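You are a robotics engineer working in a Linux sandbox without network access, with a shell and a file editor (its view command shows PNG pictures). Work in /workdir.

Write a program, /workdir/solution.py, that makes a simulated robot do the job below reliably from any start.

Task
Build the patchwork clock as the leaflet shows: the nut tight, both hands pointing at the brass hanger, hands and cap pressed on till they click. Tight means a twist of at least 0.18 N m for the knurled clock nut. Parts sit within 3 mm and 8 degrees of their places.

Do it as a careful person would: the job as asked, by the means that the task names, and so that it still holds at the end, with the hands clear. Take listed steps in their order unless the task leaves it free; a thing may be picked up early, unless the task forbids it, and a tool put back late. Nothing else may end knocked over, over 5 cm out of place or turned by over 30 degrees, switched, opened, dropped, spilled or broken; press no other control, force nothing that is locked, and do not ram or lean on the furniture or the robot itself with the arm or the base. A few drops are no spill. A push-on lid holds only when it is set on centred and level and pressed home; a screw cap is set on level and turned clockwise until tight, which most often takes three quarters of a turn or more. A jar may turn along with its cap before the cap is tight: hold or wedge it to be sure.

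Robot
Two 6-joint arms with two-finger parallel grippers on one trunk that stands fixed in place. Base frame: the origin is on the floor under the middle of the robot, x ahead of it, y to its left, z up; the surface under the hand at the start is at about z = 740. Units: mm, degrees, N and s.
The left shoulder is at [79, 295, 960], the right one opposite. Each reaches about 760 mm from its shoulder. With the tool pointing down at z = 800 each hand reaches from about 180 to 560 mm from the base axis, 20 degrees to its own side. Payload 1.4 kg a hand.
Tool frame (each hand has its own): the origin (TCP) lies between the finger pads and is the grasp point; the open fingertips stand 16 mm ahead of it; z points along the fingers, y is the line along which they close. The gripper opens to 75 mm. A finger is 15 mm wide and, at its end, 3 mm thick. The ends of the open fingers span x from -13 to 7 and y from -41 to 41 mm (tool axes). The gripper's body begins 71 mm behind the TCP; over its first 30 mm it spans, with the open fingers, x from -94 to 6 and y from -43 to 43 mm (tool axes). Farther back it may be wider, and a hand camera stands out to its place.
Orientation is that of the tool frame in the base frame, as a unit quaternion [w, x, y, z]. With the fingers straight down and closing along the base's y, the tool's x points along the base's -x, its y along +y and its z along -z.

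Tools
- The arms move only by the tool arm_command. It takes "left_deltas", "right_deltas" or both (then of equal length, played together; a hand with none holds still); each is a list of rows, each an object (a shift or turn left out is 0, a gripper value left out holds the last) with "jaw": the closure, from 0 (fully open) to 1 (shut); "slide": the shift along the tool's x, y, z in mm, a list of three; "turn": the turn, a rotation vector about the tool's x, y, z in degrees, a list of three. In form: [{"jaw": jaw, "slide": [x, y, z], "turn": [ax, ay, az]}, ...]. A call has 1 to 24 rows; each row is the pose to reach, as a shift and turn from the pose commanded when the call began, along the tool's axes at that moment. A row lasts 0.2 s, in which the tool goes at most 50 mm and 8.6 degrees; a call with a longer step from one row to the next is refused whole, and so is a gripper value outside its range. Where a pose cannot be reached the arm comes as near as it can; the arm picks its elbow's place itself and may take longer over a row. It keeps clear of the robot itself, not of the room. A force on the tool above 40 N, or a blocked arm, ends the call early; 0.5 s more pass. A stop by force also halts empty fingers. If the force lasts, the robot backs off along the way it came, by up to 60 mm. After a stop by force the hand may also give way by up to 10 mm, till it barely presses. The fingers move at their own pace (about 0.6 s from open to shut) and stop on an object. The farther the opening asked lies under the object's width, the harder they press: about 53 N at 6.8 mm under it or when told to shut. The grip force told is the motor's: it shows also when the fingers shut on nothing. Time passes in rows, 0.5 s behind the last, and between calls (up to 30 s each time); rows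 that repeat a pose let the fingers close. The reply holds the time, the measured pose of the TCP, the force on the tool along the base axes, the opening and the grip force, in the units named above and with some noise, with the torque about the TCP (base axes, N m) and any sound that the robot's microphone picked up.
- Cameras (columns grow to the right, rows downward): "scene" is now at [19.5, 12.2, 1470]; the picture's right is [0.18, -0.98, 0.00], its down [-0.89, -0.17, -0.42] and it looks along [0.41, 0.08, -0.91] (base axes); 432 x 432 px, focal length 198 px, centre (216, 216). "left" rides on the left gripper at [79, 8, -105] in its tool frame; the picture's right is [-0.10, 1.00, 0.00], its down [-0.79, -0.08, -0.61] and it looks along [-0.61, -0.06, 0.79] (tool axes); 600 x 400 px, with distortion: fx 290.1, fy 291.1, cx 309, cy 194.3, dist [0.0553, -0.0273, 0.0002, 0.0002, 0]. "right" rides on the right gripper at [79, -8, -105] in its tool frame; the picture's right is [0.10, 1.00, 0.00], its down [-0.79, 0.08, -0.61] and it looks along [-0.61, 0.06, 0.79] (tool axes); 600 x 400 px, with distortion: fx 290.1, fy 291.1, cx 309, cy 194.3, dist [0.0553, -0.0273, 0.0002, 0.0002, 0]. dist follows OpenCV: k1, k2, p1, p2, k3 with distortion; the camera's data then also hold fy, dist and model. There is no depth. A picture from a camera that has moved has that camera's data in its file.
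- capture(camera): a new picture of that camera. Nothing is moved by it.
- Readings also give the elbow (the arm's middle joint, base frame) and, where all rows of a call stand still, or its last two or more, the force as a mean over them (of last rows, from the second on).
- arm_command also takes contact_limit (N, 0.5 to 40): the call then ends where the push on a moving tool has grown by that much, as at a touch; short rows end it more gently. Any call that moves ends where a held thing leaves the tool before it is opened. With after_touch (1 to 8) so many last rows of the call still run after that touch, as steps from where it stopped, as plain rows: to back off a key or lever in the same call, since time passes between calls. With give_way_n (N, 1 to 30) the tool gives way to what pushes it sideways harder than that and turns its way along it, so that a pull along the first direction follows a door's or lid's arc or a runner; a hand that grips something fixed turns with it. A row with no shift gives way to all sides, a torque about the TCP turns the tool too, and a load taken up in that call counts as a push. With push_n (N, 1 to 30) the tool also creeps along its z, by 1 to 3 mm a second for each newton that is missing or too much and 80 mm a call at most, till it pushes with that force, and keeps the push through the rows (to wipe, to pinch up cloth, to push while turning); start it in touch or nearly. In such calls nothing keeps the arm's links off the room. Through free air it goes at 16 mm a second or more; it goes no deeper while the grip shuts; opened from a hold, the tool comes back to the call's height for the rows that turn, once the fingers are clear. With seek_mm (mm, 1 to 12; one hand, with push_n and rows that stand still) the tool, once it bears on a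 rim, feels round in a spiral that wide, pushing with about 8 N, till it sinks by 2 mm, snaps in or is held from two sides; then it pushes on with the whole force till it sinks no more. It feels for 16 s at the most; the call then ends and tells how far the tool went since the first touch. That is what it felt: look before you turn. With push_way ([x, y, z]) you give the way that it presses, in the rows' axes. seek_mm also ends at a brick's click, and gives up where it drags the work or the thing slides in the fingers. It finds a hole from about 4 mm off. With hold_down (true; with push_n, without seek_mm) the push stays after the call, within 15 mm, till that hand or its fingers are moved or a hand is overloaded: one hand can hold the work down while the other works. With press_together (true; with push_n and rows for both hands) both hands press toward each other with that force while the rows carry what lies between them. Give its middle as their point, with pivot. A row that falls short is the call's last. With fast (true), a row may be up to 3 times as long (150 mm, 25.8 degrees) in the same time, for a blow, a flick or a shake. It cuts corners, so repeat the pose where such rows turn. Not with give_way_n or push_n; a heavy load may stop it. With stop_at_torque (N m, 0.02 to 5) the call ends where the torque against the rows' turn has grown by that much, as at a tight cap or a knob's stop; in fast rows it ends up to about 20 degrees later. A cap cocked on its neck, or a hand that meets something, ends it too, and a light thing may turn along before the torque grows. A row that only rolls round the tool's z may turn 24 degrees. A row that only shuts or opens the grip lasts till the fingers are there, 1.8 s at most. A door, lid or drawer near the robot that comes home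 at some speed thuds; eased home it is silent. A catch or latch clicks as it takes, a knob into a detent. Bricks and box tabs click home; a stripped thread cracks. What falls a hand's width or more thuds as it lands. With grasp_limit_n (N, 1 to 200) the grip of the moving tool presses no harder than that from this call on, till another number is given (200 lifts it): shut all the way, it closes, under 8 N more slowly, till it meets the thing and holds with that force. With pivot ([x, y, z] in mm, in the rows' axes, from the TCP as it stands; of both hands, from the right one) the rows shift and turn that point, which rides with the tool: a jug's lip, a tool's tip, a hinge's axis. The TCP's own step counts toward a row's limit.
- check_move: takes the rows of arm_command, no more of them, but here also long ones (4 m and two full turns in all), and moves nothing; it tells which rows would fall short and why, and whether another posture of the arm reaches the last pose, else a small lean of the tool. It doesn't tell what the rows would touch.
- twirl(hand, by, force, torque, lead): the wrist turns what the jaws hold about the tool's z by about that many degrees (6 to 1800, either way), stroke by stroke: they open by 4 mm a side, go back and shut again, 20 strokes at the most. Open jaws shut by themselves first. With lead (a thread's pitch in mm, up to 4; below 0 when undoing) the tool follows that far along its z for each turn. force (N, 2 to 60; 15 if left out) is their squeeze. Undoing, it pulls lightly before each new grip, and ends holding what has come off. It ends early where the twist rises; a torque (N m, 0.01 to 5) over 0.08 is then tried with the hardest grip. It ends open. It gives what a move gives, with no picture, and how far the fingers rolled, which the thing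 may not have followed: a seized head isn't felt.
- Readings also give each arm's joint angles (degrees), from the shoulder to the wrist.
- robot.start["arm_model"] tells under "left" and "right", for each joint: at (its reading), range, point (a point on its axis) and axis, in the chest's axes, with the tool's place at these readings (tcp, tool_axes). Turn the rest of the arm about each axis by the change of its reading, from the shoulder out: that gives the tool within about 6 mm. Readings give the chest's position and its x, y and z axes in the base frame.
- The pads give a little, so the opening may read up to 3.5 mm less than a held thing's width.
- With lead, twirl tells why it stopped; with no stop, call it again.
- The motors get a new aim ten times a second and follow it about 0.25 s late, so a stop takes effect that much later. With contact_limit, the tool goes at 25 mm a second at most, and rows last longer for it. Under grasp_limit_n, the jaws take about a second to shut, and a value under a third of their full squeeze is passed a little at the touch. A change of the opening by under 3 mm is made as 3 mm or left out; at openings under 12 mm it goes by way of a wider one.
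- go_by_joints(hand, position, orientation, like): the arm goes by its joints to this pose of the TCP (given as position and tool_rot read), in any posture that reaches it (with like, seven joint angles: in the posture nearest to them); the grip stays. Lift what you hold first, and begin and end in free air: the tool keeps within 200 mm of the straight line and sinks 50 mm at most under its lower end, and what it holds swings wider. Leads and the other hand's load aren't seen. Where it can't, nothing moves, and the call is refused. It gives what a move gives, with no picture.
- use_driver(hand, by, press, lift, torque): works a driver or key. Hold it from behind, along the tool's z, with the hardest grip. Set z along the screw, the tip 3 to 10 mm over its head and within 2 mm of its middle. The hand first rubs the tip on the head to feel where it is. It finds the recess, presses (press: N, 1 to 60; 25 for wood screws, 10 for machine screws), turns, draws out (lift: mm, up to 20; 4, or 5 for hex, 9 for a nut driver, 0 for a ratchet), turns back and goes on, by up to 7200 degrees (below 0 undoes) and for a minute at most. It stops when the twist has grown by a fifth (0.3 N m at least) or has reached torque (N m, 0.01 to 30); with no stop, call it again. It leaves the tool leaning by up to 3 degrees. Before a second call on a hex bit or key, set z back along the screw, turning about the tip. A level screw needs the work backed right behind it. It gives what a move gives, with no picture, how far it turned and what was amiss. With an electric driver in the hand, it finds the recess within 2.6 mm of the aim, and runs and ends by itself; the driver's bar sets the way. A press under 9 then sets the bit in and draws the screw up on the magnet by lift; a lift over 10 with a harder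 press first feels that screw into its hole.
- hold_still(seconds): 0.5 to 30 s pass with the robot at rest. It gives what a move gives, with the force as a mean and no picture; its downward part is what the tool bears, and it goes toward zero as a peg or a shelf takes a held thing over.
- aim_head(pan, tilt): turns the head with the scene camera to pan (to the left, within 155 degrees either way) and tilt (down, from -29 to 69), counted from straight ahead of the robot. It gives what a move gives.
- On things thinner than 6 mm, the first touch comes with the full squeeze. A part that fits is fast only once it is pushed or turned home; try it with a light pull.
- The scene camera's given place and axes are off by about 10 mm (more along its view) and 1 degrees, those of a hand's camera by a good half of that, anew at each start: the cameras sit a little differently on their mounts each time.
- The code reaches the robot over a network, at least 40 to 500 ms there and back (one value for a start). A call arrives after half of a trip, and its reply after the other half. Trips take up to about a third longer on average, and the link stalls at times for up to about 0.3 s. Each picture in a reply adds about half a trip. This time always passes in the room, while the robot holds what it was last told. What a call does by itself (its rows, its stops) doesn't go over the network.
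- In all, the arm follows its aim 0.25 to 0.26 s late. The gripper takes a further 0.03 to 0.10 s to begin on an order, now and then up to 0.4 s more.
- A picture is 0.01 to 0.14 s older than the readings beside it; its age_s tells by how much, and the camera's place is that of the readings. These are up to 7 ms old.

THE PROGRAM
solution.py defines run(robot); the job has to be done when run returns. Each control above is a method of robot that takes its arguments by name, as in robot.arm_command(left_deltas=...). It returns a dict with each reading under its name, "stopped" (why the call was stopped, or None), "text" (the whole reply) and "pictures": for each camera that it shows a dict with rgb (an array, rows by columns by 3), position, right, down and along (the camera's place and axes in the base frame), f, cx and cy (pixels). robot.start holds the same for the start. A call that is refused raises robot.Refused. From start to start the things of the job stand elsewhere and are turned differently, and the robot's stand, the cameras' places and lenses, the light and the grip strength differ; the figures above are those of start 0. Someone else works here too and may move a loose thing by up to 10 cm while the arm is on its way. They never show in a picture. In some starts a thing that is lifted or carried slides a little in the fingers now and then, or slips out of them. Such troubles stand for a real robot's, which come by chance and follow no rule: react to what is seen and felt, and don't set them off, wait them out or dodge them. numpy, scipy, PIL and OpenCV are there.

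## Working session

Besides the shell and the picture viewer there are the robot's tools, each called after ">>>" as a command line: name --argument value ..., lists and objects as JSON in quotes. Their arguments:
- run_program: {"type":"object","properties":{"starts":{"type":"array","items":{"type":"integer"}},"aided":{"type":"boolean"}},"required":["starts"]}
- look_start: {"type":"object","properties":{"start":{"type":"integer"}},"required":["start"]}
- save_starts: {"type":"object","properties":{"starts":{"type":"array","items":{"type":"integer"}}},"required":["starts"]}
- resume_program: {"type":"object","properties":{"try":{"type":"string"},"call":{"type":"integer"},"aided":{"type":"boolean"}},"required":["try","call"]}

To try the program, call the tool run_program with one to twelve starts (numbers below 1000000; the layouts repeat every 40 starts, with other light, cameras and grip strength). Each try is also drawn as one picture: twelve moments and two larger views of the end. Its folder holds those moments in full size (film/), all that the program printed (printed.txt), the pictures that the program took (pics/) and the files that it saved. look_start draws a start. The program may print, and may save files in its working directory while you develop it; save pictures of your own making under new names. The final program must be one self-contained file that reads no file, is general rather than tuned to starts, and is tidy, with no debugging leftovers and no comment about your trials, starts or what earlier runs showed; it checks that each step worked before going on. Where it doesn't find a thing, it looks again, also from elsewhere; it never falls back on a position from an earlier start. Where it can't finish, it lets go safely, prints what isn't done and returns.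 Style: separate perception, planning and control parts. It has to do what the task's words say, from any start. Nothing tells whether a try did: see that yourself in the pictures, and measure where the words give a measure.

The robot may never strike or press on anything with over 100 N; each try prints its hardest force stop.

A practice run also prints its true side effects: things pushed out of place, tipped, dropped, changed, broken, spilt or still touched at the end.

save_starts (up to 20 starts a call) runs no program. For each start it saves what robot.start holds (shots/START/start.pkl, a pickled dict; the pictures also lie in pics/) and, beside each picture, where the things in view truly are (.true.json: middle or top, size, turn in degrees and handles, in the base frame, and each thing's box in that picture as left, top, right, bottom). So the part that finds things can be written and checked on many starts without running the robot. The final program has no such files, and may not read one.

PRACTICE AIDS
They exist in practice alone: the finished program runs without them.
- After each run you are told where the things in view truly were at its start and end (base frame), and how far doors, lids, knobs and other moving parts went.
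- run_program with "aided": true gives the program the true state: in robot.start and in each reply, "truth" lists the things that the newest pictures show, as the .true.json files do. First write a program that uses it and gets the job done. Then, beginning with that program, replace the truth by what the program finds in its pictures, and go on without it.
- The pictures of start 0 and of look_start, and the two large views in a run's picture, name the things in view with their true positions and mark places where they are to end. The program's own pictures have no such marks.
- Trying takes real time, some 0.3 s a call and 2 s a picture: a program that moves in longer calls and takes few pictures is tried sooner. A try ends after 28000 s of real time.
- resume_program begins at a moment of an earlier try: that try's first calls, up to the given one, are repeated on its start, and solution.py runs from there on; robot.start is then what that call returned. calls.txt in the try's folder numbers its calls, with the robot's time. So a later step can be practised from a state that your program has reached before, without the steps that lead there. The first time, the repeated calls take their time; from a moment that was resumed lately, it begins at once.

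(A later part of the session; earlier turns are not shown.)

```bash
cd /workdir && sed -n 380,740p src/f_task.py
```

```text
        hold.arm.drag(hold.pose(point), plate.R[:, :2] @ shift, search.pull)

    def find_rib(self, mouth, slot):
        """Rests the held petal on its rib and slides it to and fro, until its slot sinks over the rib."""
        hold, arm, scene = self.hold, self.hold.arm, self.scene
        search, tip, rim = Search(0.4, 2.0), hold.pose(slot), scene.plate(mouth(slot))[2]

        def offset():
            return scene.plate.inverse()(hold.where(slot)) - mouth(slot)

        arm.sink(tip, rim - 4)
        for _ in range(self.STROKES):
            if offset()[2] > -2.8:
                self.observe()
            here = offset()
            if here[2] > -1.4:
                rim = arm.tool(tip)[2] - here[2]
            elif arm.tool(tip)[2] < rim - 1.1:
                return
            self.stroke(search, here, slot)
        raise Trouble(f"the {hold.kind.name} does not go onto its rib")

    def fit_petal(self, seat, stance):
        hold, arm, scene = self.hold, self.hold.arm, self.scene
        held_seat = scene.level_plate.inverse() @ stance.pose
        slot = np.array([-6.8 if held_seat.tilt > 1 else 3.7, 0, 0])
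        mouth = held_seat.raised(RIB_HEIGHT - held_seat(slot)[2])
        neighbours = [other for _, other in scene.built if flat_distance(other.p, seat.p) < 30]
        aside = sum((seat.p - other.p) / 20 + 2.5 * seat.R[:, 0] for other in neighbours)
        self.travel(arm, hold.tool_for((scene.plate @ mouth.shifted(aside)).raised(18)))
        self.observe(near=False)
        arm.line(hold.tool_for(scene.plate @ mouth.shifted(aside).raised(2.5)), 4)
        self.find_rib(mouth, slot)
        arm.sink(hold.pose(slot), scene.plate(seat(slot))[2] - 3)
        self.release(6)
        scene.built.append((hold.kind, seat))
        self.check_seat(arm, hold.kind, seat)

    def aim_at_shaft(self, stance):
        """Brings the held part to just over the tip of the shaft."""
        hold, arm, scene = self.hold, self.hold.arm, self.scene
        turn = scene.level_plate.R.T @ stance.pose.R
        self.travel(arm, hold.tool_for(scene.plate @ Pose(UP * (SHAFT_HEIGHT + 17), turn)))
        self.observe(near=False)
        for height in (9, 3):
            arm.line(hold.tool_for(scene.plate @ Pose(UP * (SHAFT_HEIGHT + height), turn)), 3, free=height > 5)
            self.observe()

    def thread_on(self):
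        """Takes the held part down over each step of the shaft that its hole fits; tells whether it stayed on it."""
        kind = self.hold.kind
        clearances = {top: kind.hole - radius for radius, top in SHAFT_STEPS if radius < kind.hole}
        while True:
            rest = self.lower(centring=bool(clearances))
            level = min([*clearances, FREE_DROPS[kind]], key=lambda level: abs(level - rest))
            if level not in clearances:
                break
            self.pass_step(level, clearances[level])
            clearances = {top: clearance for top, clearance in clearances.items() if top < level}
        self.observe(near=False)
        return rest < level + 3 and flat_distance(self.hold.where.p, self.scene.plate(UP * rest)) < 3.5

    def lower(self, centring):
        """Takes the held part down along the shaft until it rests on something; gives its height over the plate."""
        hold, plate = self.hold, self.scene.plate
        while True:
            here = plate.inverse()(hold.where.p)
            shift = -6 * UP - centring * here * [1, 1, 0]
            hold.arm.line(hold.arm.tool.shifted(plate.R @ shift), 1.6, free=False)
            if self.height_held() > here[2] - 1.5:
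                return self.height_held()

    def pass_step(self, top, clearance):
        """Slides the held part to and fro on a step of the shaft, until it sinks over that step."""
        hold, arm = self.hold, self.hold.arm
        search, tip = Search(max(clearance, 0.35), 1.8), hold.pose.p
        rest = arm.tool(tip)[2]
        for _ in range(self.STROKES):
            self.observe()
            hold.correct_height(top - self.height_held())
            self.stroke(search, self.scene.plate.inverse()(hold.where.p) - UP * top, np.zeros(3))
            if arm.tool(tip)[2] < rest - 1.3:
                return
        raise Trouble(f"the {hold.kind.name} does not go onto the shaft")

    def fit_on_shaft(self, seat, stance):
        hold, arm, scene, kind = self.hold, self.hold.arm, self.scene, self.hold.kind
        arm.sounds = ""
        for _ in range(3):
            self.aim_at_shaft(stance)
            if self.thread_on() or arm.heard_click:
                break
            arm.rise(SHAFT_HEIGHT + 12 - self.height_held())
        else:
            raise Trouble(f"the {kind.name} does not go down the shaft")
        skew = wrap(hold.where.yaw - scene.plate.yaw)
        if kind.is_hand and abs(skew) > 2:
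            arm.twist(hold.pose.p, -skew, 2)
        if kind is NUT:
            arm.twist(hold.pose.p, -40, 8)
        elif kind is not MEDALLION and self.push_till_click(arm, hold.pose.p, self.GRIPPED_PUSH):
            scene.fast.add(kind)
        self.release()
        scene.built.append((kind, seat))
        self.check_seat(arm, kind, seat)

    @staticmethod
    def push_till_click(arm, point, most):
        """Presses a point of the tool down harder and harder, up to so many N; tells whether something clicked."""
        try:
            for force in range(5, most + 1, 3):
                if not arm.heard_click:
                    arm.press(point, -force * UP)
            arm.let_up(point)
        except Stopped:
            arm.get_in_step()
        return arm.heard_click

    def press_on(self, kind):
        """Presses a part that sits on the shaft home with both fingertips."""
        scene = self.scene
        stance = plan_press(scene, self.arms, kind)
        if stance is None:
            raise Trouble(f"the {kind.name} is out of reach")
        arm, start = stance.arm, scene.level_plate.inverse() @ stance.tool
        tips = stance.tool.inverse()(stance.pose(UP * kind.height))
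        self.use(arm)
        self.travel(arm, (scene.plate @ start).raised(HOVER), stance.grip.span)
        self.sight_plate(arm.look())
        for height in (22, 8):
            arm.line((scene.plate @ start).raised(height), 3)
            self.sight_plate(arm.look(), near=True)
            arm.poise(tips, scene.plate(start(tips)), (height - 3, height + 3), 0.8)
        arm.sink(tips, scene.plate(start(tips))[2] - 2)
        arm.sounds = ""
        clicked = self.push_till_click(arm, tips, self.FINGERTIP_PUSH)
        arm.rise(HOVER)
        if not clicked:
            raise Trouble(f"the {kind.name} does not click")
        scene.fast.add(kind)
        self.check_seat(arm, kind, SEATS[kind][0])

    def reach_down(self, stance, opening):
        """Takes the open fingers down to a stance at the shaft; gives that stance's tool pose on the plate."""
        arm, scene = stance.arm, self.scene
        on_plate = scene.level_plate.inverse() @ stance.tool
        self.use(arm)
        self.travel(arm, (scene.plate @ on_plate).raised(HOVER + 8), opening)
        self.sight_plate(arm.look())
        arm.line((scene.plate @ on_plate).raised(2), 4)
        return on_plate

    def grip_on_shaft(self, stance, force):
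        """Centres the open fingers on the shaft and shuts them; gives the gripped thing's middle on the tool."""
        arm, scene = stance.arm, self.scene
        self.sight_plate(arm.look(), near=True)
        place = scene.plate(UP * (stance.pose.p[2] - FACE_HEIGHT))
        arm.poise(stance.grip.tool.inverse().p, place, (-1.8, 1.8), 2.0)
        arm.squeeze(force)
        if abs(arm.opening - stance.grip.span + 1.2) > 3:
            raise Trouble("the fingers missed their hold at the shaft")
        return arm.tool.inverse()(place) * [1, 0, 1]

    @staticmethod
    def let_go(arm, opening, height=HOVER):
        arm.relax()
        arm.open(opening)
        arm.rise(height)

    def set_hand(self, kind):
        """Turns a hand on the shaft until it points at the hanger."""
        scene, seat = self.scene, SEATS[kind][0]
        found = seat_stances(scene, self.arms, kind, seat @ level_pose(UP, scene.skews[kind]))
        if not found:
            raise Trouble(f"the {kind.name} is out of reach")
        arm = found[0].arm
        self.reach_down(found[0], 32)
        middle = self.grip_on_shaft(found[0], 200)
        arm.press(middle, -10 * UP)
        arm.twist(middle, -scene.skews[kind], 10)
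        self.let_go(arm, 32)
        self.check_seat(arm, kind, seat)

    def snug_up(self, arm, middle):
        """Turns the gripped nut on by a few degrees at a time; tells whether it resists as a tight one does."""
        arm.press(middle, -self.NUT_PRESS * UP)
        for _ in range(5):
            if arm.kin.margin(arm.q) < 8:
                break
            arm.twist(middle, -7, self.NUT_PRESS)
            if arm.twist_felt > self.NUT_TWIST:
                return True
        return False

    def tighten(self):
        """Turns the nut stroke by stroke, pressing the plate onto the table, until it is tight."""
        scene = self.scene
        stance, stroke = plan_strokes(scene, self.arms)
        if stance is None:
            raise Trouble("the nut is out of reach")
        arm, start = stance.arm, self.reach_down(stance, 40)
        for _ in range(3000 // stroke):
            middle, first = self.grip_on_shaft(stance, 200), arm.tool
            arm.press(middle, -self.NUT_PRESS * UP)
            try:
                arm.twist(middle, -stroke, self.NUT_PRESS, stop_at_torque=0.2)
            except Stopped:
                arm.get_in_step()
                if self.snug_up(arm, middle):
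                    break
            arm.relax()
            arm.open(40)
            back = (bearing(first.R[:, 1]) - bearing(arm.tool.R[:, 1]) + 60) % 360 - 60
            arm.twist(middle, back, shift=scene.plate(start(middle)) - arm.tool(middle))
        else:
            raise Trouble("the nut does not go tight")
        scene.fast.add(NUT)
        self.let_go(arm, 40)

    def slide_plate(self, place):
        """Takes the plate by its middle and slides it over the table."""
        scene = self.scene
        stance = plan_slide(scene, self.arms, place)
        if stance is None:
            raise Trouble("the plate is out of reach")
        arm, span = stance.arm, stance.grip.span
        self.reach_down(stance, min(span + 26, FULL_OPENING))
        self.grip_on_shaft(stance, 30)
        held, shift = arm.tool.inverse() @ scene.plate, (place - scene.plate.p) * [1, 1, 0]
        arm.line(arm.tool.shifted(shift * (1 + 5 / np.linalg.norm(shift))), 4, free=False)
        scene.plate = arm.tool @ held
        self.let_go(arm, span + 18, HOVER + 8)
        self.review_plate()

    def height_held(self):
        return (self.scene.plate.inverse() @ self.hold.where).p[2]

    def plan(self, kind, seats):
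        """The best next carry that the robot's own body is not in the way of."""
        scene = self.scene
        while True:
            plan = plan_carry(scene, self.arms, [part for part in scene.loose if part.kind is kind], seats)
            if plan is None:
                self.last_seen = next(part.pose for part in scene.loose if part.kind is kind)
                scene.loose = [part for part in scene.loose if part.kind is not kind]
                raise Trouble(f"the {kind.name} is out of reach")
            self.use(plan.start.arm)
            blocked = [s for s in (plan.start, plan.end) if s.cramp
                       and not s.arm.can_reach([s.hover, s.tool.raised(18), s.tool.shifted([-4, 0, -3])], s.grip.opening)]
            if not blocked:
                return plan
            scene.blocked += blocked

    def carry(self, kind):
        """Takes a part of this kind to its seat, or to a place from which that can be done."""
        if self.scene.missing(kind):
            self.search(kind)
            if not self.scene.free_seats(kind):
                return
        self.carry_out(self.plan(kind, self.scene.free_seats(kind)))

    def carry_out(self, plan):
        self.haven = plan.start.pose if plan.part.on_table else plan.end.pose
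        self.scene.setbacks.append(plan.start)
        self.pick(plan.part, plan.start)
        self.scene.setbacks[-1] = plan.end
        if plan.seat is None:
            self.set_down(plan.end.pose, blindly=not plan.part.on_table or plan.end.pose.tilt > 1)
        elif plan.part.kind.is_petal:
            self.fit_petal(plan.seat, plan.end)
        else:
            self.fit_on_shaft(plan.seat, plan.end)
        self.scene.setbacks.pop()

    def make_room(self):
        """Does one thing toward a better place for the plate, if it needs one; tells whether it did."""
        scene = self.scene
        place, in_the_way = plan_shift(scene, self.arms)
        if place is None:
            return False
        for part in in_the_way:
            plan = plan_righting(scene, part, pick_stances(scene, self.arms, part), [place])
            if plan:
                self.carry_out(plan)
                return True
        self.slide_plate(place)
        return True

    def free_hands(self):
        """Backs both hands out of whatever they were doing; a part still held goes back onto the table."""
        for arm in self.arms:
            if not arm.in_step:
                arm.get_in_step()
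            hold = self.hold if self.hold and self.hold.arm is arm else None
            if hold and not hold.is_empty:
                arm.rise(max(FACE_HEIGHT + SHAFT_HEIGHT + 8 - hold.where.p[2], 10) if not hold.kind.is_petal else 15)
                self.set_down(self.haven, blindly=True)
            elif hold:
                self.last_seen, self.hold = hold.where, None
            if arm.tool(FINGERTIP)[2] < FACE_HEIGHT + SHAFT_HEIGHT + 10:
                if arm.opening < FULL_OPENING - 5:
                    arm.open(arm.opening + 6)
                arm.rise(HOVER)

    def work_on(self, kind):
        """Does the next thing toward finishing a step."""
        if self.scene.free_seats(kind):
            if not self.make_room():
                self.carry(kind)
        elif kind is NUT:
            self.tighten()
        elif kind not in self.scene.fast:
            self.press_on(kind)
        else:
            self.set_hand(kind)

    def build(self):
        """Works on the first unfinished step until all are done, sorting things out after each setback."""
        scene, turns, in_doubt = self.scene, dict.fromkeys(KINDS, 0), False
        while scene.unfinished():
            kind = scene.unfinished()[0]
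            turns[kind] += 1
            if turns[kind] > self.TURNS * kind.count:
                raise Trouble(f"there is no headway with the {kind.name}")
            try:
                if in_doubt:
                    self.free_hands()
                    self.review_plate()
                    in_doubt = False
                if scene.unfinished()[:1] == [kind]:
                    self.work_on(kind)
                in_doubt = kind.is_petal and MEDALLION in scene.unfinished()[:1]
            except Trouble as trouble:
                print(f"{trouble}; trying again")
                in_doubt = in_doubt or not isinstance(trouble, Moved)

    def withdraw(self):
        """Leaves both hands empty and clear of the work."""
        for _ in range(3):
            try:
                self.free_hands()
                for arm in self.arms:
                    self.park(arm)
                return
            except Trouble as trouble:
                print(trouble)


def run(robot):
    builder = Builder(robot)
    try:
        builder.take_stock()
        builder.build()
    except Trouble as trouble:
        print(f"stopping: {trouble}")
    builder.withdraw()
    left = builder.scene.unfinished()
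    print("not done: " + ", ".join(kind.name for kind in left) if left else "the clock is built")
```

```bash
cd /workdir && cat src/d_planning.py
```

```text
# ======================================================================== planning

HOVER = 42.0            # height from which a part or a seat is looked at before going down to it
SIGHT_LINE = np.array([-0.33, 0.0, 0.944])      # in tool axes, from the camera past the fingers
NUT_GRIP_HEIGHT = 23.5  # of the fingertips over the plate while they turn the nut
PRESS_REACH = 390.0     # out to here an arm is stiff enough to press hard and to work on the shaft
RELAY_COST = 14.0       # what setting a part down and gripping it anew is worth, in the units of a stance's cost


class Part:
    """A loose part and where it was last seen."""

    def __init__(self, kind, pose):
        self.kind, self.pose = kind, pose

    @property
    def on_table(self):
        return self.pose.p[2] < TABLE_HEIGHT + 6 and self.pose.tilt < 4


class Heights:
    """A map of how high things stand, each grown sideways by a margin."""

    CELL = 2.0

    def __init__(self, solids, margin):
        self.grid = np.full((500, 900), TABLE_HEIGHT, np.float32)
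        for solid in sorted(solids, key=lambda s: s[:, 2].max()):
            outline, top = cv2.convexHull(self.cells(solid)[:, ::-1].astype(np.int32)), float(solid[:, 2].max())
            cv2.fillConvexPoly(self.grid, outline, top)
            cv2.polylines(self.grid, [outline], True, top, max(int(2 * margin / self.CELL), 1))

    def cells(self, points):
        return np.clip(np.round(points[:, :2] / self.CELL).astype(int) + [0, 450], 0, [499, 899])

    def clearance(self, points):
        return float((points[:, 2] - self.grid[tuple(self.cells(points).T)]).min())


class Scene:
    """What is known of the table: the plate, the parts built onto it, and the loose parts."""

    def __init__(self):
        self.plate = None
        self.built = []
        self.fast = set()                               # the kinds that are screwed tight or have clicked home
        self.skews = {}                                 # by how many degrees each hand is seen to miss the hanger
        self.loose = []
        self.blocked = []                               # stances that the robot's body is in the way of
        self.setbacks = []                              # stances in which something went wrong
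        self.spread = np.zeros((0, 2), np.float32)     # points on the table, around which it is known to go on

    @property
    def level_plate(self):
        return level_pose([*self.plate.p[:2], FACE_HEIGHT], self.plate.yaw)

    @property
    def safe_x(self):
        """How far out the tool may cross the table without nearing the leaflet behind the plate."""
        return 440.0 if self.plate is None else self.plate.p[0] + 60

    def plate_solids(self, bare=False):
        if self.plate is None:
            return []
        on_it = [] if bare else RIBS + [solid for kind, seat in self.built for solid in kind.at(seat)]
        return [self.level_plate(solid) for solid in [PLATE_DISC, HANGER, *SHAFT, *on_it]]

    def solids(self, without=(), bare=False):
        return self.plate_solids(bare) + [s for p in self.loose if p not in without for s in p.kind.at(p.pose)]

    def screens(self, plate, kind, pose, eye):
        """The solids on a plate that may hide from an eye some of the outline of a part in this pose."""
        level = plate.inverse()(pose.p)[2]
        if not kind.is_petal:
            solids = [cylinder(radius, level + kind.height, top, 12) for radius, top in SHAFT_STEPS
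                      if top > level + kind.height]
            solids += [solid for other, seat in self.built for solid in other.at(seat)
                       if other is not kind and (seat.p[2] > level + 3 or other.colour == kind.colour)]
        else:
            solids = SHAFT + [solid for other, seat in self.built for solid in other.at(seat) if not other.is_petal
                              or level < 13 and flat_distance(plate(seat.p), eye) < flat_distance(pose.p, eye) - 4]
        return [plate(solid) for solid in solids]

    def missing(self, kind):
        """How many parts of a kind are unaccounted for."""
        return kind.count - sum(part.kind is kind for part in self.loose) - sum(k is kind for k, _ in self.built)

    def free_seats(self, kind):
        return [seat for seat in SEATS[kind] if all(seat is not taken for _, taken in self.built)]

    def unfinished(self):
        """The kinds that are not yet in place and, where they should be, fast and pointing the right way."""
        return [kind for kind in KINDS if self.free_seats(kind) or (kind in FASTENERS and kind not in self.fast)
                or abs(self.skews.get(kind, 0)) > 4.5]

    def doubtful(self):
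        """The built parts that could still come off or be set right: the petals, or else the last on the shaft."""
        on_shaft = [(kind, seat) for kind, seat in self.built if not kind.is_petal]
        return on_shaft[-1:] or list(self.built)

    def alike(self, kind):
        """The solids of the known things that have this kind's colour."""
        placed = [(k, self.level_plate @ seat) for k, seat in self.built] + [(p.kind, p.pose) for p in self.loose]
        fixed = [self.level_plate(solid) for solid in (HANGER, *SHAFT)]
        return fixed + [solid for k, pose in placed if k.colour == kind.colour for solid in k.at(pose)]

    def free_spots(self, part, reserved=()):
        """Places between the things seen on the table that leave room around this part and the reserved places."""
        hull = cv2.convexHull(self.spread)
        spots = []
        for x in np.arange(250.0, self.safe_x + 60, 20):
            for y in np.arange(-420.0, 480, 20):
                room = min([flat_distance((x, y), other.pose.p) - other.kind.radius
                            for other in self.loose if other is not part]
                           + [flat_distance((x, y), place) - PLATE_RADIUS - 20 for place in (self.plate.p, *reserved)]
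                           + [flat_distance((x, y), self.plate(HANGER.mean(0))) - 20]) - part.kind.radius
                if room > 12 and cv2.pointPolygonTest(hull, (x, y), True) > (part.kind.radius - 30):
                    spots.append((np.array([x, y, TABLE_HEIGHT]), room))
        return spots


def body_clearance(kin, q):
    """Roughly how far the hand is from being held off by the robot's platform or by the foot of its own arm."""
    centres = kin.forward(q - kin.offsets)(HAND_SPHERES[:, :3])
    beyond = abs(centres - KEEP_OUT_MIDDLE) - KEEP_OUT_HALF_SIZE
    platform = np.linalg.norm(np.maximum(beyond, 0), axis=1) + np.minimum(beyond.max(1), 0)
    foot = np.hypot(np.linalg.norm((centres - kin.base)[:, :2], axis=1), np.maximum(centres[:, 2] - 975, 0))
    return float(min((platform - HAND_SPHERES[:, 3]).min(), (foot - HAND_SPHERES[:, 4]).min()))


class Grip:
    """The tool's pose in a part's frame; the tool leans about the closing line, which lies in the part's plane.

    line: the middle, the bearing and the length of that line; tips: their height over the part's underside;
    exact: whether the grip serves to fit the part; short: by how much the middles of the pads stop short of the line.
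    """

    def __init__(self, line, lean, tips=0.0, exact=True, short=0.0):
        middle, across, self.span = line
        self.lean, self.tips, self.exact = lean, tips, exact
        self.opening = min(self.span + 14, FULL_OPENING)
        leaning = rot_y(-lean) @ TOOL_DOWN
        self.tool = level_pose([*middle, 0], across - 90) @ Pose(self.offset(leaning), leaning).shifted([-short, 0, 0])

    def offset(self, leaning):
        pad = PAD_OUTLINE @ leaning.T
        lowest, chord = pad[:, 2].argmin(), 5.0 if self.span > 30 else 3.5
        ends = [np.interp(pad[lowest, 2] + chord, side[:, 2], side[:, 0]) for side in (pad[lowest::-1], pad[lowest:])]
        return [-np.mean(ends), 0, self.tips - pad[lowest, 2]]


class Pinch(Grip):
    """A grip from any side, with the ends of the pads at a height in the part, for a part that lies anyhow."""

    def offset(self, leaning):
        return UP * self.tips - leaning @ [-0.5, 0, 11.5]


def closing_lines(kind):
    """The lines along which the fingers can close on a part: those that serve to fit it, and the others."""
    if kind.is_round:
        return [((0, 0), 90, 2 * kind.radius)], []
    if kind.is_hand:
        return ([((0, 0), way + skew, 18.0) for way in (90, -90) for skew in (0, -20, 20)],
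                [((0, 0), way + skew, 18.0) for way in (0, 180) for skew in (-45, -22, 0, 22, 45)])
    crosswise = [((-3.2, 5.6), 24, 57.5), ((14.9, 1.0), 75, 36.3)]
    return ([((0, 0), way, 58.9) for way in (0, 180)],
            [((x, y * side), way + across * side, span)
             for (x, y), across, span in crosswise for side in (1, -1) for way in (0, 180)])


def grips_of(kind):
    """To be fitted, a petal is held by its top half, so that the inner finger stays clear of its neighbours."""
    best, others = closing_lines(kind)
    grips = [Grip(line, lean, 2.0, False) for line in others for lean in (-25, -15, 0, 25, 35, 40, 45)]
    for line, lean in itertools.product(best, range(-25, 46, 5)):
        if kind.is_petal:
            grips.append(Grip(line, lean, *((5.3, True) if 15 <= lean <= 35 else (2.0, False))))
        else:
            grips.append(Grip(line, lean))
    return grips


def far_grips_of(kind):
    """Rough grips for the very end of an arm's reach; the part turns to fit the pads as they close."""
    narrow_end = [((-17, 0), way, 20.0) for way in (90, -90)] if kind.is_petal else []
    return [Grip((middle, across + skew, span), 47, 2.0 * kind.is_petal, False, short)
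            for middle, across, span in sum(closing_lines(kind), narrow_end) for skew in (0, -8, 8, -16, 16)
            for short in (0, 4)]


GRIPS = {kind: grips_of(kind) for kind in KINDS}
FAR_GRIPS = {kind: far_grips_of(kind) for kind in KINDS}
PINCHES = {kind: [Pinch(line, lean, kind.height / 2, False) for line in sum(closing_lines(kind), [])
                  for lean in range(-180, 180, 10)] for kind in KINDS}


class Stance:
    """An arm with a grip on a part in a given pose. Its cost is infinite where the arm can't do that."""

    def __init__(self, scene, arm, kind, pose, grip):
        self.arm, self.pose, self.grip = arm, pose, grip
        self.tool = pose @ grip.tool
        self.cost = np.inf
        lean, slope = -np.degrees(np.arcsin(np.clip(self.tool.R[2, :2], -1, 1)))
        if self.tool.R[2, 2] > -0.6 or abs(slope) > 40 or pose.p[1] * arm.kin.sign > 140:
            return
        self.q = arm.kin.inverse(self.tool)
        if arm.kin.margin(self.q) < 5:
            return
        above = arm.kin.inverse(self.tool.raised(15))
        if arm.kin.margin(above) < 4:
            return
        self.cramp = max(20 - min(body_clearance(arm.kin, q) for q in (self.q, above)), 0)
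        if self.cramp > 28 or any(arm is other.arm and np.linalg.norm(self.tool.step_to(other.tool)) < 2
                                  for other in scene.blocked):
            return
        body = self.tool(BODY_CLOUD)
        overhang = max(body[:, 0].max() - max(scene.safe_x + 90, pose.p[0] + 45), 0)
        overhang += max(abs(body[:, 1]).max() - max(520, abs(pose.p[1]) + 45), 0)
        eye, nearest = self.hover(arm.mount.p), pose.p - [min(kind.radius, 30), 0, 0]
        screened = max(PLATFORM_FRONT + 15 - np.interp(PLATFORM_HEIGHTS, [nearest[2], eye[2]], [nearest[0], eye[0]]).min(), 0)
        setbacks = sum(arm is other.arm and np.linalg.norm(self.tool.step_to(other.tool)) < 14 for other in scene.setbacks)
        stretch = max(flat_distance(pose.p, arm.kin.base) - PRESS_REACH, 0) * (pose.p[2] > FACE_HEIGHT + 8)
        self.cost = (0.2 * abs(lean - (20 if kind.is_petal else 5)) + 0.3 * abs(slope) + 0.01 * abs(self.q[5])
                     + 0.4 * max(14 - arm.kin.margin(self.q), 0) + 0.5 * max(-36 - self.q[2], 0) + 0.1 * stretch
                     + 0.6 * screened + 0.5 * overhang + 0.03 * self.cramp ** 2 + 5 * setbacks
                     + 3 * (not grip.exact) + 2 * (kind.is_hand and grip.tool.R[0, 0] < 0))

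    @property
    def hover(self):
        return self.tool.shifted([min(self.cramp, 25), 0, HOVER])

    def is_clear(self, heights, opening):
        fingers = np.vstack(finger_points(FINGER_CLOUD, opening))
        return heights.clearance(self.tool(fingers)) > -2 and heights.clearance(self.tool(BODY_CLOUD)) > 6


def turns_of(kind, pose, step=15):
    """The poses that are as good as this one."""
    return [pose @ level_pose([0, 0, 0], yaw) for yaw in range(0, 360, step)] if kind.is_round else [pose]


def stances(scene, arms, kind, poses, grips, heights, opening=None):
    found = [Stance(scene, arm, kind, pose, grip) for arm in arms for pose in poses for grip in grips]
    return sorted((s for s in found if s.cost < np.inf and s.is_clear(heights, opening or s.grip.opening)),
                  key=lambda s: s.cost)


def pick_stances(scene, arms, part, ignored=()):
    choices = [GRIPS, FAR_GRIPS] if part.on_table else [PINCHES]
    for (bare, margin), grips in itertools.product([(False, 3), (False, 0), (True, 0)], choices):
        heights = Heights(scene.solids([part, *ignored], bare), margin)
        found = stances(scene, arms, part.kind, turns_of(part.kind, part.pose), grips[part.kind], heights)
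        if found:
            return found
    return []


def seat_stances(scene, arms, kind, seat):
    """Ways to hold a part at its seat. A petal that is out of level reach is canted, its near end first."""
    heights = Heights(scene.solids(bare=True), 1)
    grips = [grip for grip in GRIPS[kind] if grip.exact]
    pose = scene.level_plate @ seat
    for cant in (0, 3, 6, 9) if kind.is_petal else (0,):
        poses = [pose @ Pose([0, 0, 29 * np.sin(np.radians(cant))], rot_y(-cant))] if cant else turns_of(kind, pose)
        found = stances(scene, arms, kind, poses, grips, heights, grips[0].span + 3)
        if found:
            return found
    return []


class Plan:
    """One carry: a part goes from a stance to its seat or, with no seat, to a better place on the table."""

    def __init__(self, part, start, end, seat, cost):
        self.part, self.start, self.end, self.seat, self.cost = part, start, end, seat, cost


def best_pair(starts, ends):
    cheapest = {}
    for end in ends:
        cheapest.setdefault((end.arm, end.grip), end)
    pairs = [(start, cheapest[start.arm, start.grip]) for start in starts if (start.arm, start.grip) in cheapest]
    return min(pairs, key=lambda pair: pair[0].cost + 2 * pair[1].cost, default=None)


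def plan_relay(scene, part, starts, ends):
    """Where to set a part down so that one of the best grips for its seat can take it up."""
    def distinct(options, limit):
        chosen = {}
        for option in options:
            chosen.setdefault((option.arm, option.grip), option)
        return list(chosen.values())[:limit]

    kind, heights = part.kind, Heights(scene.solids([part]), 8)
    ends = distinct([end for end in ends if end.cost < ends[0].cost + 3], 3)
    starts = distinct([start for start in starts if start.arm is ends[0].arm], 2) + distinct(starts, 3)

    def awkwardness(spot, room):
        return (sum(abs(flat_distance(spot, s.arm.kin.base) - 350) for s in (starts[-1], ends[0]))
                + 0.3 * flat_distance(spot, part.pose.p) - 3 * min(room, 45))

    best = None
    for count, (spot, _) in enumerate(sorted(scene.free_spots(part), key=lambda s: awkwardness(*s))[:150]):
        if best and count > 10:
            break
        poses = [level_pose(spot, yaw) for yaw in range(0, 360, 20)]
        for group in [poses] if kind.is_round else [[pose] for pose in poses]:
            downs, ups = ([(Stance(scene, s.arm, kind, pose, s.grip), s) for s in side for pose in group]
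                          for side in (starts, ends))
            downs, ups = ([(here.cost + there.cost, here, there) for here, there in side
                           if here.cost < np.inf and here.is_clear(heights, here.grip.opening)]
                          for side in (downs, ups))
            if downs and ups:
                (down_cost, down, start), (up_cost, _, _) = (min(side, key=lambda o: o[0]) for side in (downs, ups))
                if best is None or down_cost + 2 * up_cost < best.cost:
                    best = Plan(part, start, down, None, down_cost + 2 * up_cost)
    return best


def plan_righting(scene, part, starts, reserved=()):
    """Where to set down a part that lies anyhow, turned as near to upright as the hand can lean."""
    kind, heights = part.kind, Heights(scene.solids([part]), 8)
    options = [(start.cost + 0.25 * abs(lean) + 0.4 * tilt + 0.6 * max(tilt - 35, 0), index, lean)
               for index, start in enumerate(starts) for lean in range(-35, 41, 5)
               for tilt in [abs(wrap(start.grip.lean - lean))]]
    spots = scene.free_spots(part, reserved)
    for cost, index, lean in sorted(options)[:40]:
        start = starts[index]
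        arm, grip = start.arm, start.grip
        turned = Pose(R=rot_y(-lean) @ TOOL_DOWN @ grip.tool.R.T)
        pads = (turned @ grip.tool)(np.vstack(finger_points(PAD_OUTLINE, grip.span)))
        turned = turned.raised(-np.vstack([pads, *kind.at(turned)])[:, 2].min())
        spots.sort(key=lambda s: abs(flat_distance(s[0], arm.kin.base) - 330) + 0.3 * flat_distance(s[0], part.pose.p)
                   - 3 * min(s[1], 45))
        poses = [level_pose(spot, yaw) @ turned for spot, _ in spots[:12] for yaw in range(0, 360, 30)]
        downs = stances(scene, [arm], kind, poses, [grip], heights)
        if downs:
            return Plan(part, start, downs[0], None, cost)
    return None


def plan_clearing(scene, arms, part):
    """A carry that takes away a neighbour which keeps the hand from a part."""
    near = [other for other in scene.loose if other is not part and flat_distance(other.pose.p, part.pose.p) < 190]
    for others in [[other] for other in near] + list(itertools.combinations(near, 2)):
        for stance in pick_stances(scene, arms, part, others)[:1]:
            return plan_righting(scene, others[0], pick_stances(scene, arms, others[0]), [stance.tool(PALM.mean(0))])
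    return None


def plan_carry(scene, arms, parts, seats):
    """The next carry for these alike parts and their free seats; None if there is no way."""
    starts = {part: pick_stances(scene, arms, part) for part in parts}
    for part in parts:
        if not starts[part]:
            plan = plan_clearing(scene, arms, part)
        else:
            plan = None if part.on_table else plan_righting(scene, part, starts[part])
        if plan:
            return plan
    parts = [part for part in parts if part.on_table]
    if not parts:
        return None
    ends = {seat: seat_stances(scene, arms, parts[0].kind, seat) for seat in seats}
    options = []
    for part in filter(starts.get, parts):
        for seat in filter(ends.get, seats):
            relay_cost = starts[part][0].cost + 2 * ends[seat][0].cost + RELAY_COST
            options.append((relay_cost - 2 * ends[seat][0].cost, part, seat, None))
            pair = best_pair(starts[part], ends[seat])
            if pair:
                options.append((pair[0].cost + 2 * (pair[1].cost - ends[seat][0].cost), part, seat, pair))

    def with_the_rest(option):
        rest = [other[0] for other in options if other[1] is not option[1] and other[2] is not option[2]]
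        return 1.01 * option[0] + min(rest, default=0)

    for cost, part, seat, pair in sorted(options, key=with_the_rest):
        plan = Plan(part, *pair, seat, cost) if pair else plan_relay(scene, part, starts[part], ends[seat])
        if plan:
            return plan
    return None


def plan_shift(scene, arms):
    """A better place for a plate that is hard to reach or crowds a part, and the parts to clear away first."""
    now = scene.level_plate
    parts = [(part, np.vstack(part.kind.at(part.pose))[:, :2]) for part in scene.loose if part.on_table]
    hanger = now.R[:2, 0] * 108

    def crowded(place, gap):
        return [part for part, points in parts
                if np.linalg.norm(points - place, axis=1).min() < PLATE_RADIUS + gap
                or np.linalg.norm(points - place - hanger, axis=1).min() < 12 + gap]

    stuck = crowded(now.p[:2], 2)

    def cost(place, gap=12):
        stretch = min(flat_distance(place, arm.kin.base) for arm in arms) - PRESS_REACH
        return (max(place[0] - 470, 320 - place[0], abs(place[1]) - 250, 0 if scene.unfinished()[0].is_petal else stretch, 0)
                + 0.15 * flat_distance(place, now.p) + sum(60 if part in stuck else 25 for part in crowded(place, gap)))

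    if cost(now.p[:2], 2) < 22:
        return None, []
    best = min((now.p[:2] + [x, y] for x in range(-120, 81, 5) for y in range(-120, 121, 10) if np.hypot(x, y) >= 20),
               key=cost)
    if cost(best) > cost(now.p[:2], 2) - 15:
        return None, []
    return np.r_[best, FACE_HEIGHT], [part for part in crowded(best, 12) if part not in stuck]


def plan_slide(scene, arms, place):
    """The stance from which the plate can be slid to a place, held by its shaft or by the medallion on it."""
    span, tips = (2 * SHAFT_STEPS[-1][0], 18.0) if scene.free_seats(MEDALLION) else (2 * MEDALLION.radius, 15.0)
    heights, options = Heights([solid for kind, seat in scene.built if kind.is_hand
                                for solid in kind.at(scene.level_plate @ seat)], 2), []
    for arm, lean, pose in itertools.product(arms, range(-20, 41, 10), turns_of(NUT, scene.level_plate, 30)):
        grip = Grip(((0, 0), 90, span), lean, tips)
        pair = [Stance(scene, arm, NUT, at, grip) for at in (pose, Pose(place, pose.R))]
        if pair[0].is_clear(heights, grip.opening):
            options.append((pair[0].cost + pair[1].cost, pair[0]))
    cost, start = min(options, key=lambda option: option[0])
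    return start if cost < np.inf else None


def plan_press(scene, arms, kind):
    """The stance in which both fingertips stand on top of a part on the shaft, on either side of the shaft."""
    span = 2.0 if kind is CAP else 2 * kind.hole + 3
    grips = [Grip(((0, 0), 90, span), lean, kind.height) for lean in (-5, 0, 5, 10)]
    found = stances(scene, arms, kind, turns_of(NUT, scene.level_plate @ SEATS[kind][0]), grips,
                    Heights([s for part in scene.loose for s in part.kind.at(part.pose)], 3), span)
    return min(found, key=lambda stance: stance.cost + abs(stance.grip.lean), default=None)


def plan_strokes(scene, arms):
    """The stance from which the nut can be turned clockwise the farthest, and by how many degrees."""
    heights, best = Heights(scene.solids(bare=True), 1), (-np.inf, None, 0)
    seat = scene.level_plate.raised(NUT_GRIP_HEIGHT)
    for arm, grip in itertools.product(arms, GRIPS[NUT]):
        ring = [Stance(scene, arm, NUT, seat @ level_pose([0, 0, 0], -yaw), grip) for yaw in range(0, 360, 10)]
        good = [s.cost < 25 and s.cramp < 8 and arm.kin.margin(s.q) > 9 and s.is_clear(heights, 40) for s in ring]
        for first in np.flatnonzero(good):
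            run = [ring[first]]
            while len(run) < 19 and good[(first + len(run)) % 36]:
                if abs(ring[(first + len(run)) % 36].q - run[-1].q).max() > 25:
                    break
                run.append(ring[(first + len(run)) % 36])
            worth = 10 * len(run) - 2 * abs(grip.lean) - 2 * np.mean([stance.cost for stance in run])
            if worth > best[0] and len(run) > 3:
                best = (worth, run[0], 10 * (len(run) - 1))
    return best[1:]


class Search:
    """Where a seat's mouth may truly lie around the place at which it is seen, given the strokes that missed it.

    clearance: by how much the mouth is wider than what goes into it, a side; span: how far out the strokes end.
    """

    def __init__(self, clearance, span):
        steps = np.linspace(-3, 3, 41)
        self.spots = np.array([[x, y] for x in steps for y in steps])
        self.clearance, self.span = clearance, span
        self.odds = 1 / (1 + np.square(self.spots).sum(1) / 1.5) ** 3
        self.pull = 1.2                                 # the friction (N) that a stroke has to overcome
        self.start = self.end = None

    def passed(self, start, end):
        """How surely a stroke finds the mouth, for each place where it may lie."""
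        stroke = (end - start)[:2]
        along = np.clip((self.spots - start[:2]) @ stroke / (stroke @ stroke + 1e-6), 0, 1)
        return ramp(self.clearance - np.linalg.norm(start[:2] + np.outer(along, stroke) - self.spots, axis=1), 0, 0.8)

    def next_stroke(self, here, handy):
        """The best shift from where the last stroke has ended; strokes along the handy way go the truest."""
        def promise(end):
            stroke = (end - here)[:2]
            return (self.odds @ self.passed(here, end)) * (1 + abs(stroke @ handy[:2]) / (np.linalg.norm(stroke) + 1))

        if self.start is not None and max(self.start[2], here[2]) < 1.5:
            self.odds *= 1 - 0.75 * self.passed(self.start, here)
            shortfall = (self.end - here)[:2] @ (self.end - self.start)[:2] / flat_distance(self.end, self.start)
            self.pull = np.clip(self.pull + 0.15 * shortfall, 0.4, 2.6)
        self.start, self.end = here, max((self.span * rot_z(angle)[:, 0] for angle in range(0, 360, 8)), key=promise)
        if here[2] > 1.5 and flat_distance(here, (0, 0)) > 1:
            self.end = np.zeros(3)
        return (self.end - here)[:2]


def view_poses(scene, arm, target, distance, lowest):
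    """Tool poses, with their joints, from which a point shows in the free upper part of the picture."""
    found = []
    for lean in range(-20, 51, 10):
        for roll in range(-90, 91, 30):
            for aside in (-20, 0, 20):
                R = rot_z(bearing(target - arm.kin.base)) @ rot_x(aside) @ rot_y(-lean) @ rot_z(roll) @ TOOL_DOWN
                tool = Pose(target - distance * R @ SIGHT_LINE - R @ arm.mount.p, R)
                q = arm.kin.inverse(tool)
                if (arm.kin.margin(q) > 8 and tool.p[2] > lowest and body_clearance(arm.kin, q) > 25
                        and 190 < tool.p[0] < scene.safe_x and -90 < -arm.kin.sign * tool.p[1] < 470):
                    slant = np.degrees(np.arccos(-(R @ SIGHT_LINE)[2]))
                    found.append((slant + 0.25 * abs(roll) + 0.3 * abs(aside), tool, q))
    return [(tool, q) for _, tool, q in sorted(found, key=lambda f: f[0])]


def varied(poses, count, trait):
    """Of (tool, joints) pairs, the first and those that differ the most from it and from each other in a trait."""
    chosen = poses[:1]
    while len(chosen) < min(count, len(poses)):
        chosen.append(max(poses, key=lambda pose: min(np.linalg.norm(trait(*pose) - trait(*c)) for c in chosen)))
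    return [tool for tool, _ in sorted(chosen, key=lambda pose: pose[1][5])]


def air_path(scene, arm, goal, load):
    """Joint waypoints to a tool pose that keep the gripper, and the points of its load, over everything."""
    kin, start = arm.kin, arm.tool
    corners = [start, goal]
    if flat_distance(start.p, goal.p) > 110:
        corners[1:1] = [pose.shifted([np.clip(x, 300, scene.safe_x) - x, 0, 0])
                        for pose, x in ((pose, pose(FINGERTIP)[0]) for pose in (start, goal))]
    joints = [arm.q] + [kin.nearest(pose, FINGERTIP) for pose in corners[1:]]
    poses = []
    for a, b, qa, qb in zip(corners, corners[1:], joints, joints[1:]):
        steps = int(max(np.linalg.norm(a.p - b.p) / 20, abs(qb - qa).max() / 6)) + 1
        for share in np.linspace(0, 1, steps + 1)[bool(poses):]:
            pose = kin.forward(qa + (qb - qa) * share)
            poses.append(pose.shifted(a(FINGERTIP) + (b(FINGERTIP) - a(FINGERTIP)) * share - pose(FINGERTIP)))
    heights = Heights(scene.solids(), 22)
    cloud = np.vstack([gripper_cloud(arm.opening), *load])
    need = np.array([max(14 - heights.clearance(pose(cloud)), 0) for pose in poses])
    apart = abs(np.subtract.outer(np.arange(len(poses)), np.arange(len(poses))))
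    lift = np.maximum(need - 12 * np.maximum(apart - 2, 0), 0).max(1)
    poses = ([poses[0].raised(h) for h in np.arange(8, lift[0], 8)] + [p.raised(h) for p, h in zip(poses, lift)]
             + [poses[-1].raised(h) for h in np.arange(0, lift[-1], 8)[::-1]])
    return [kin.nearest(pose, FINGERTIP) for pose in poses]
```

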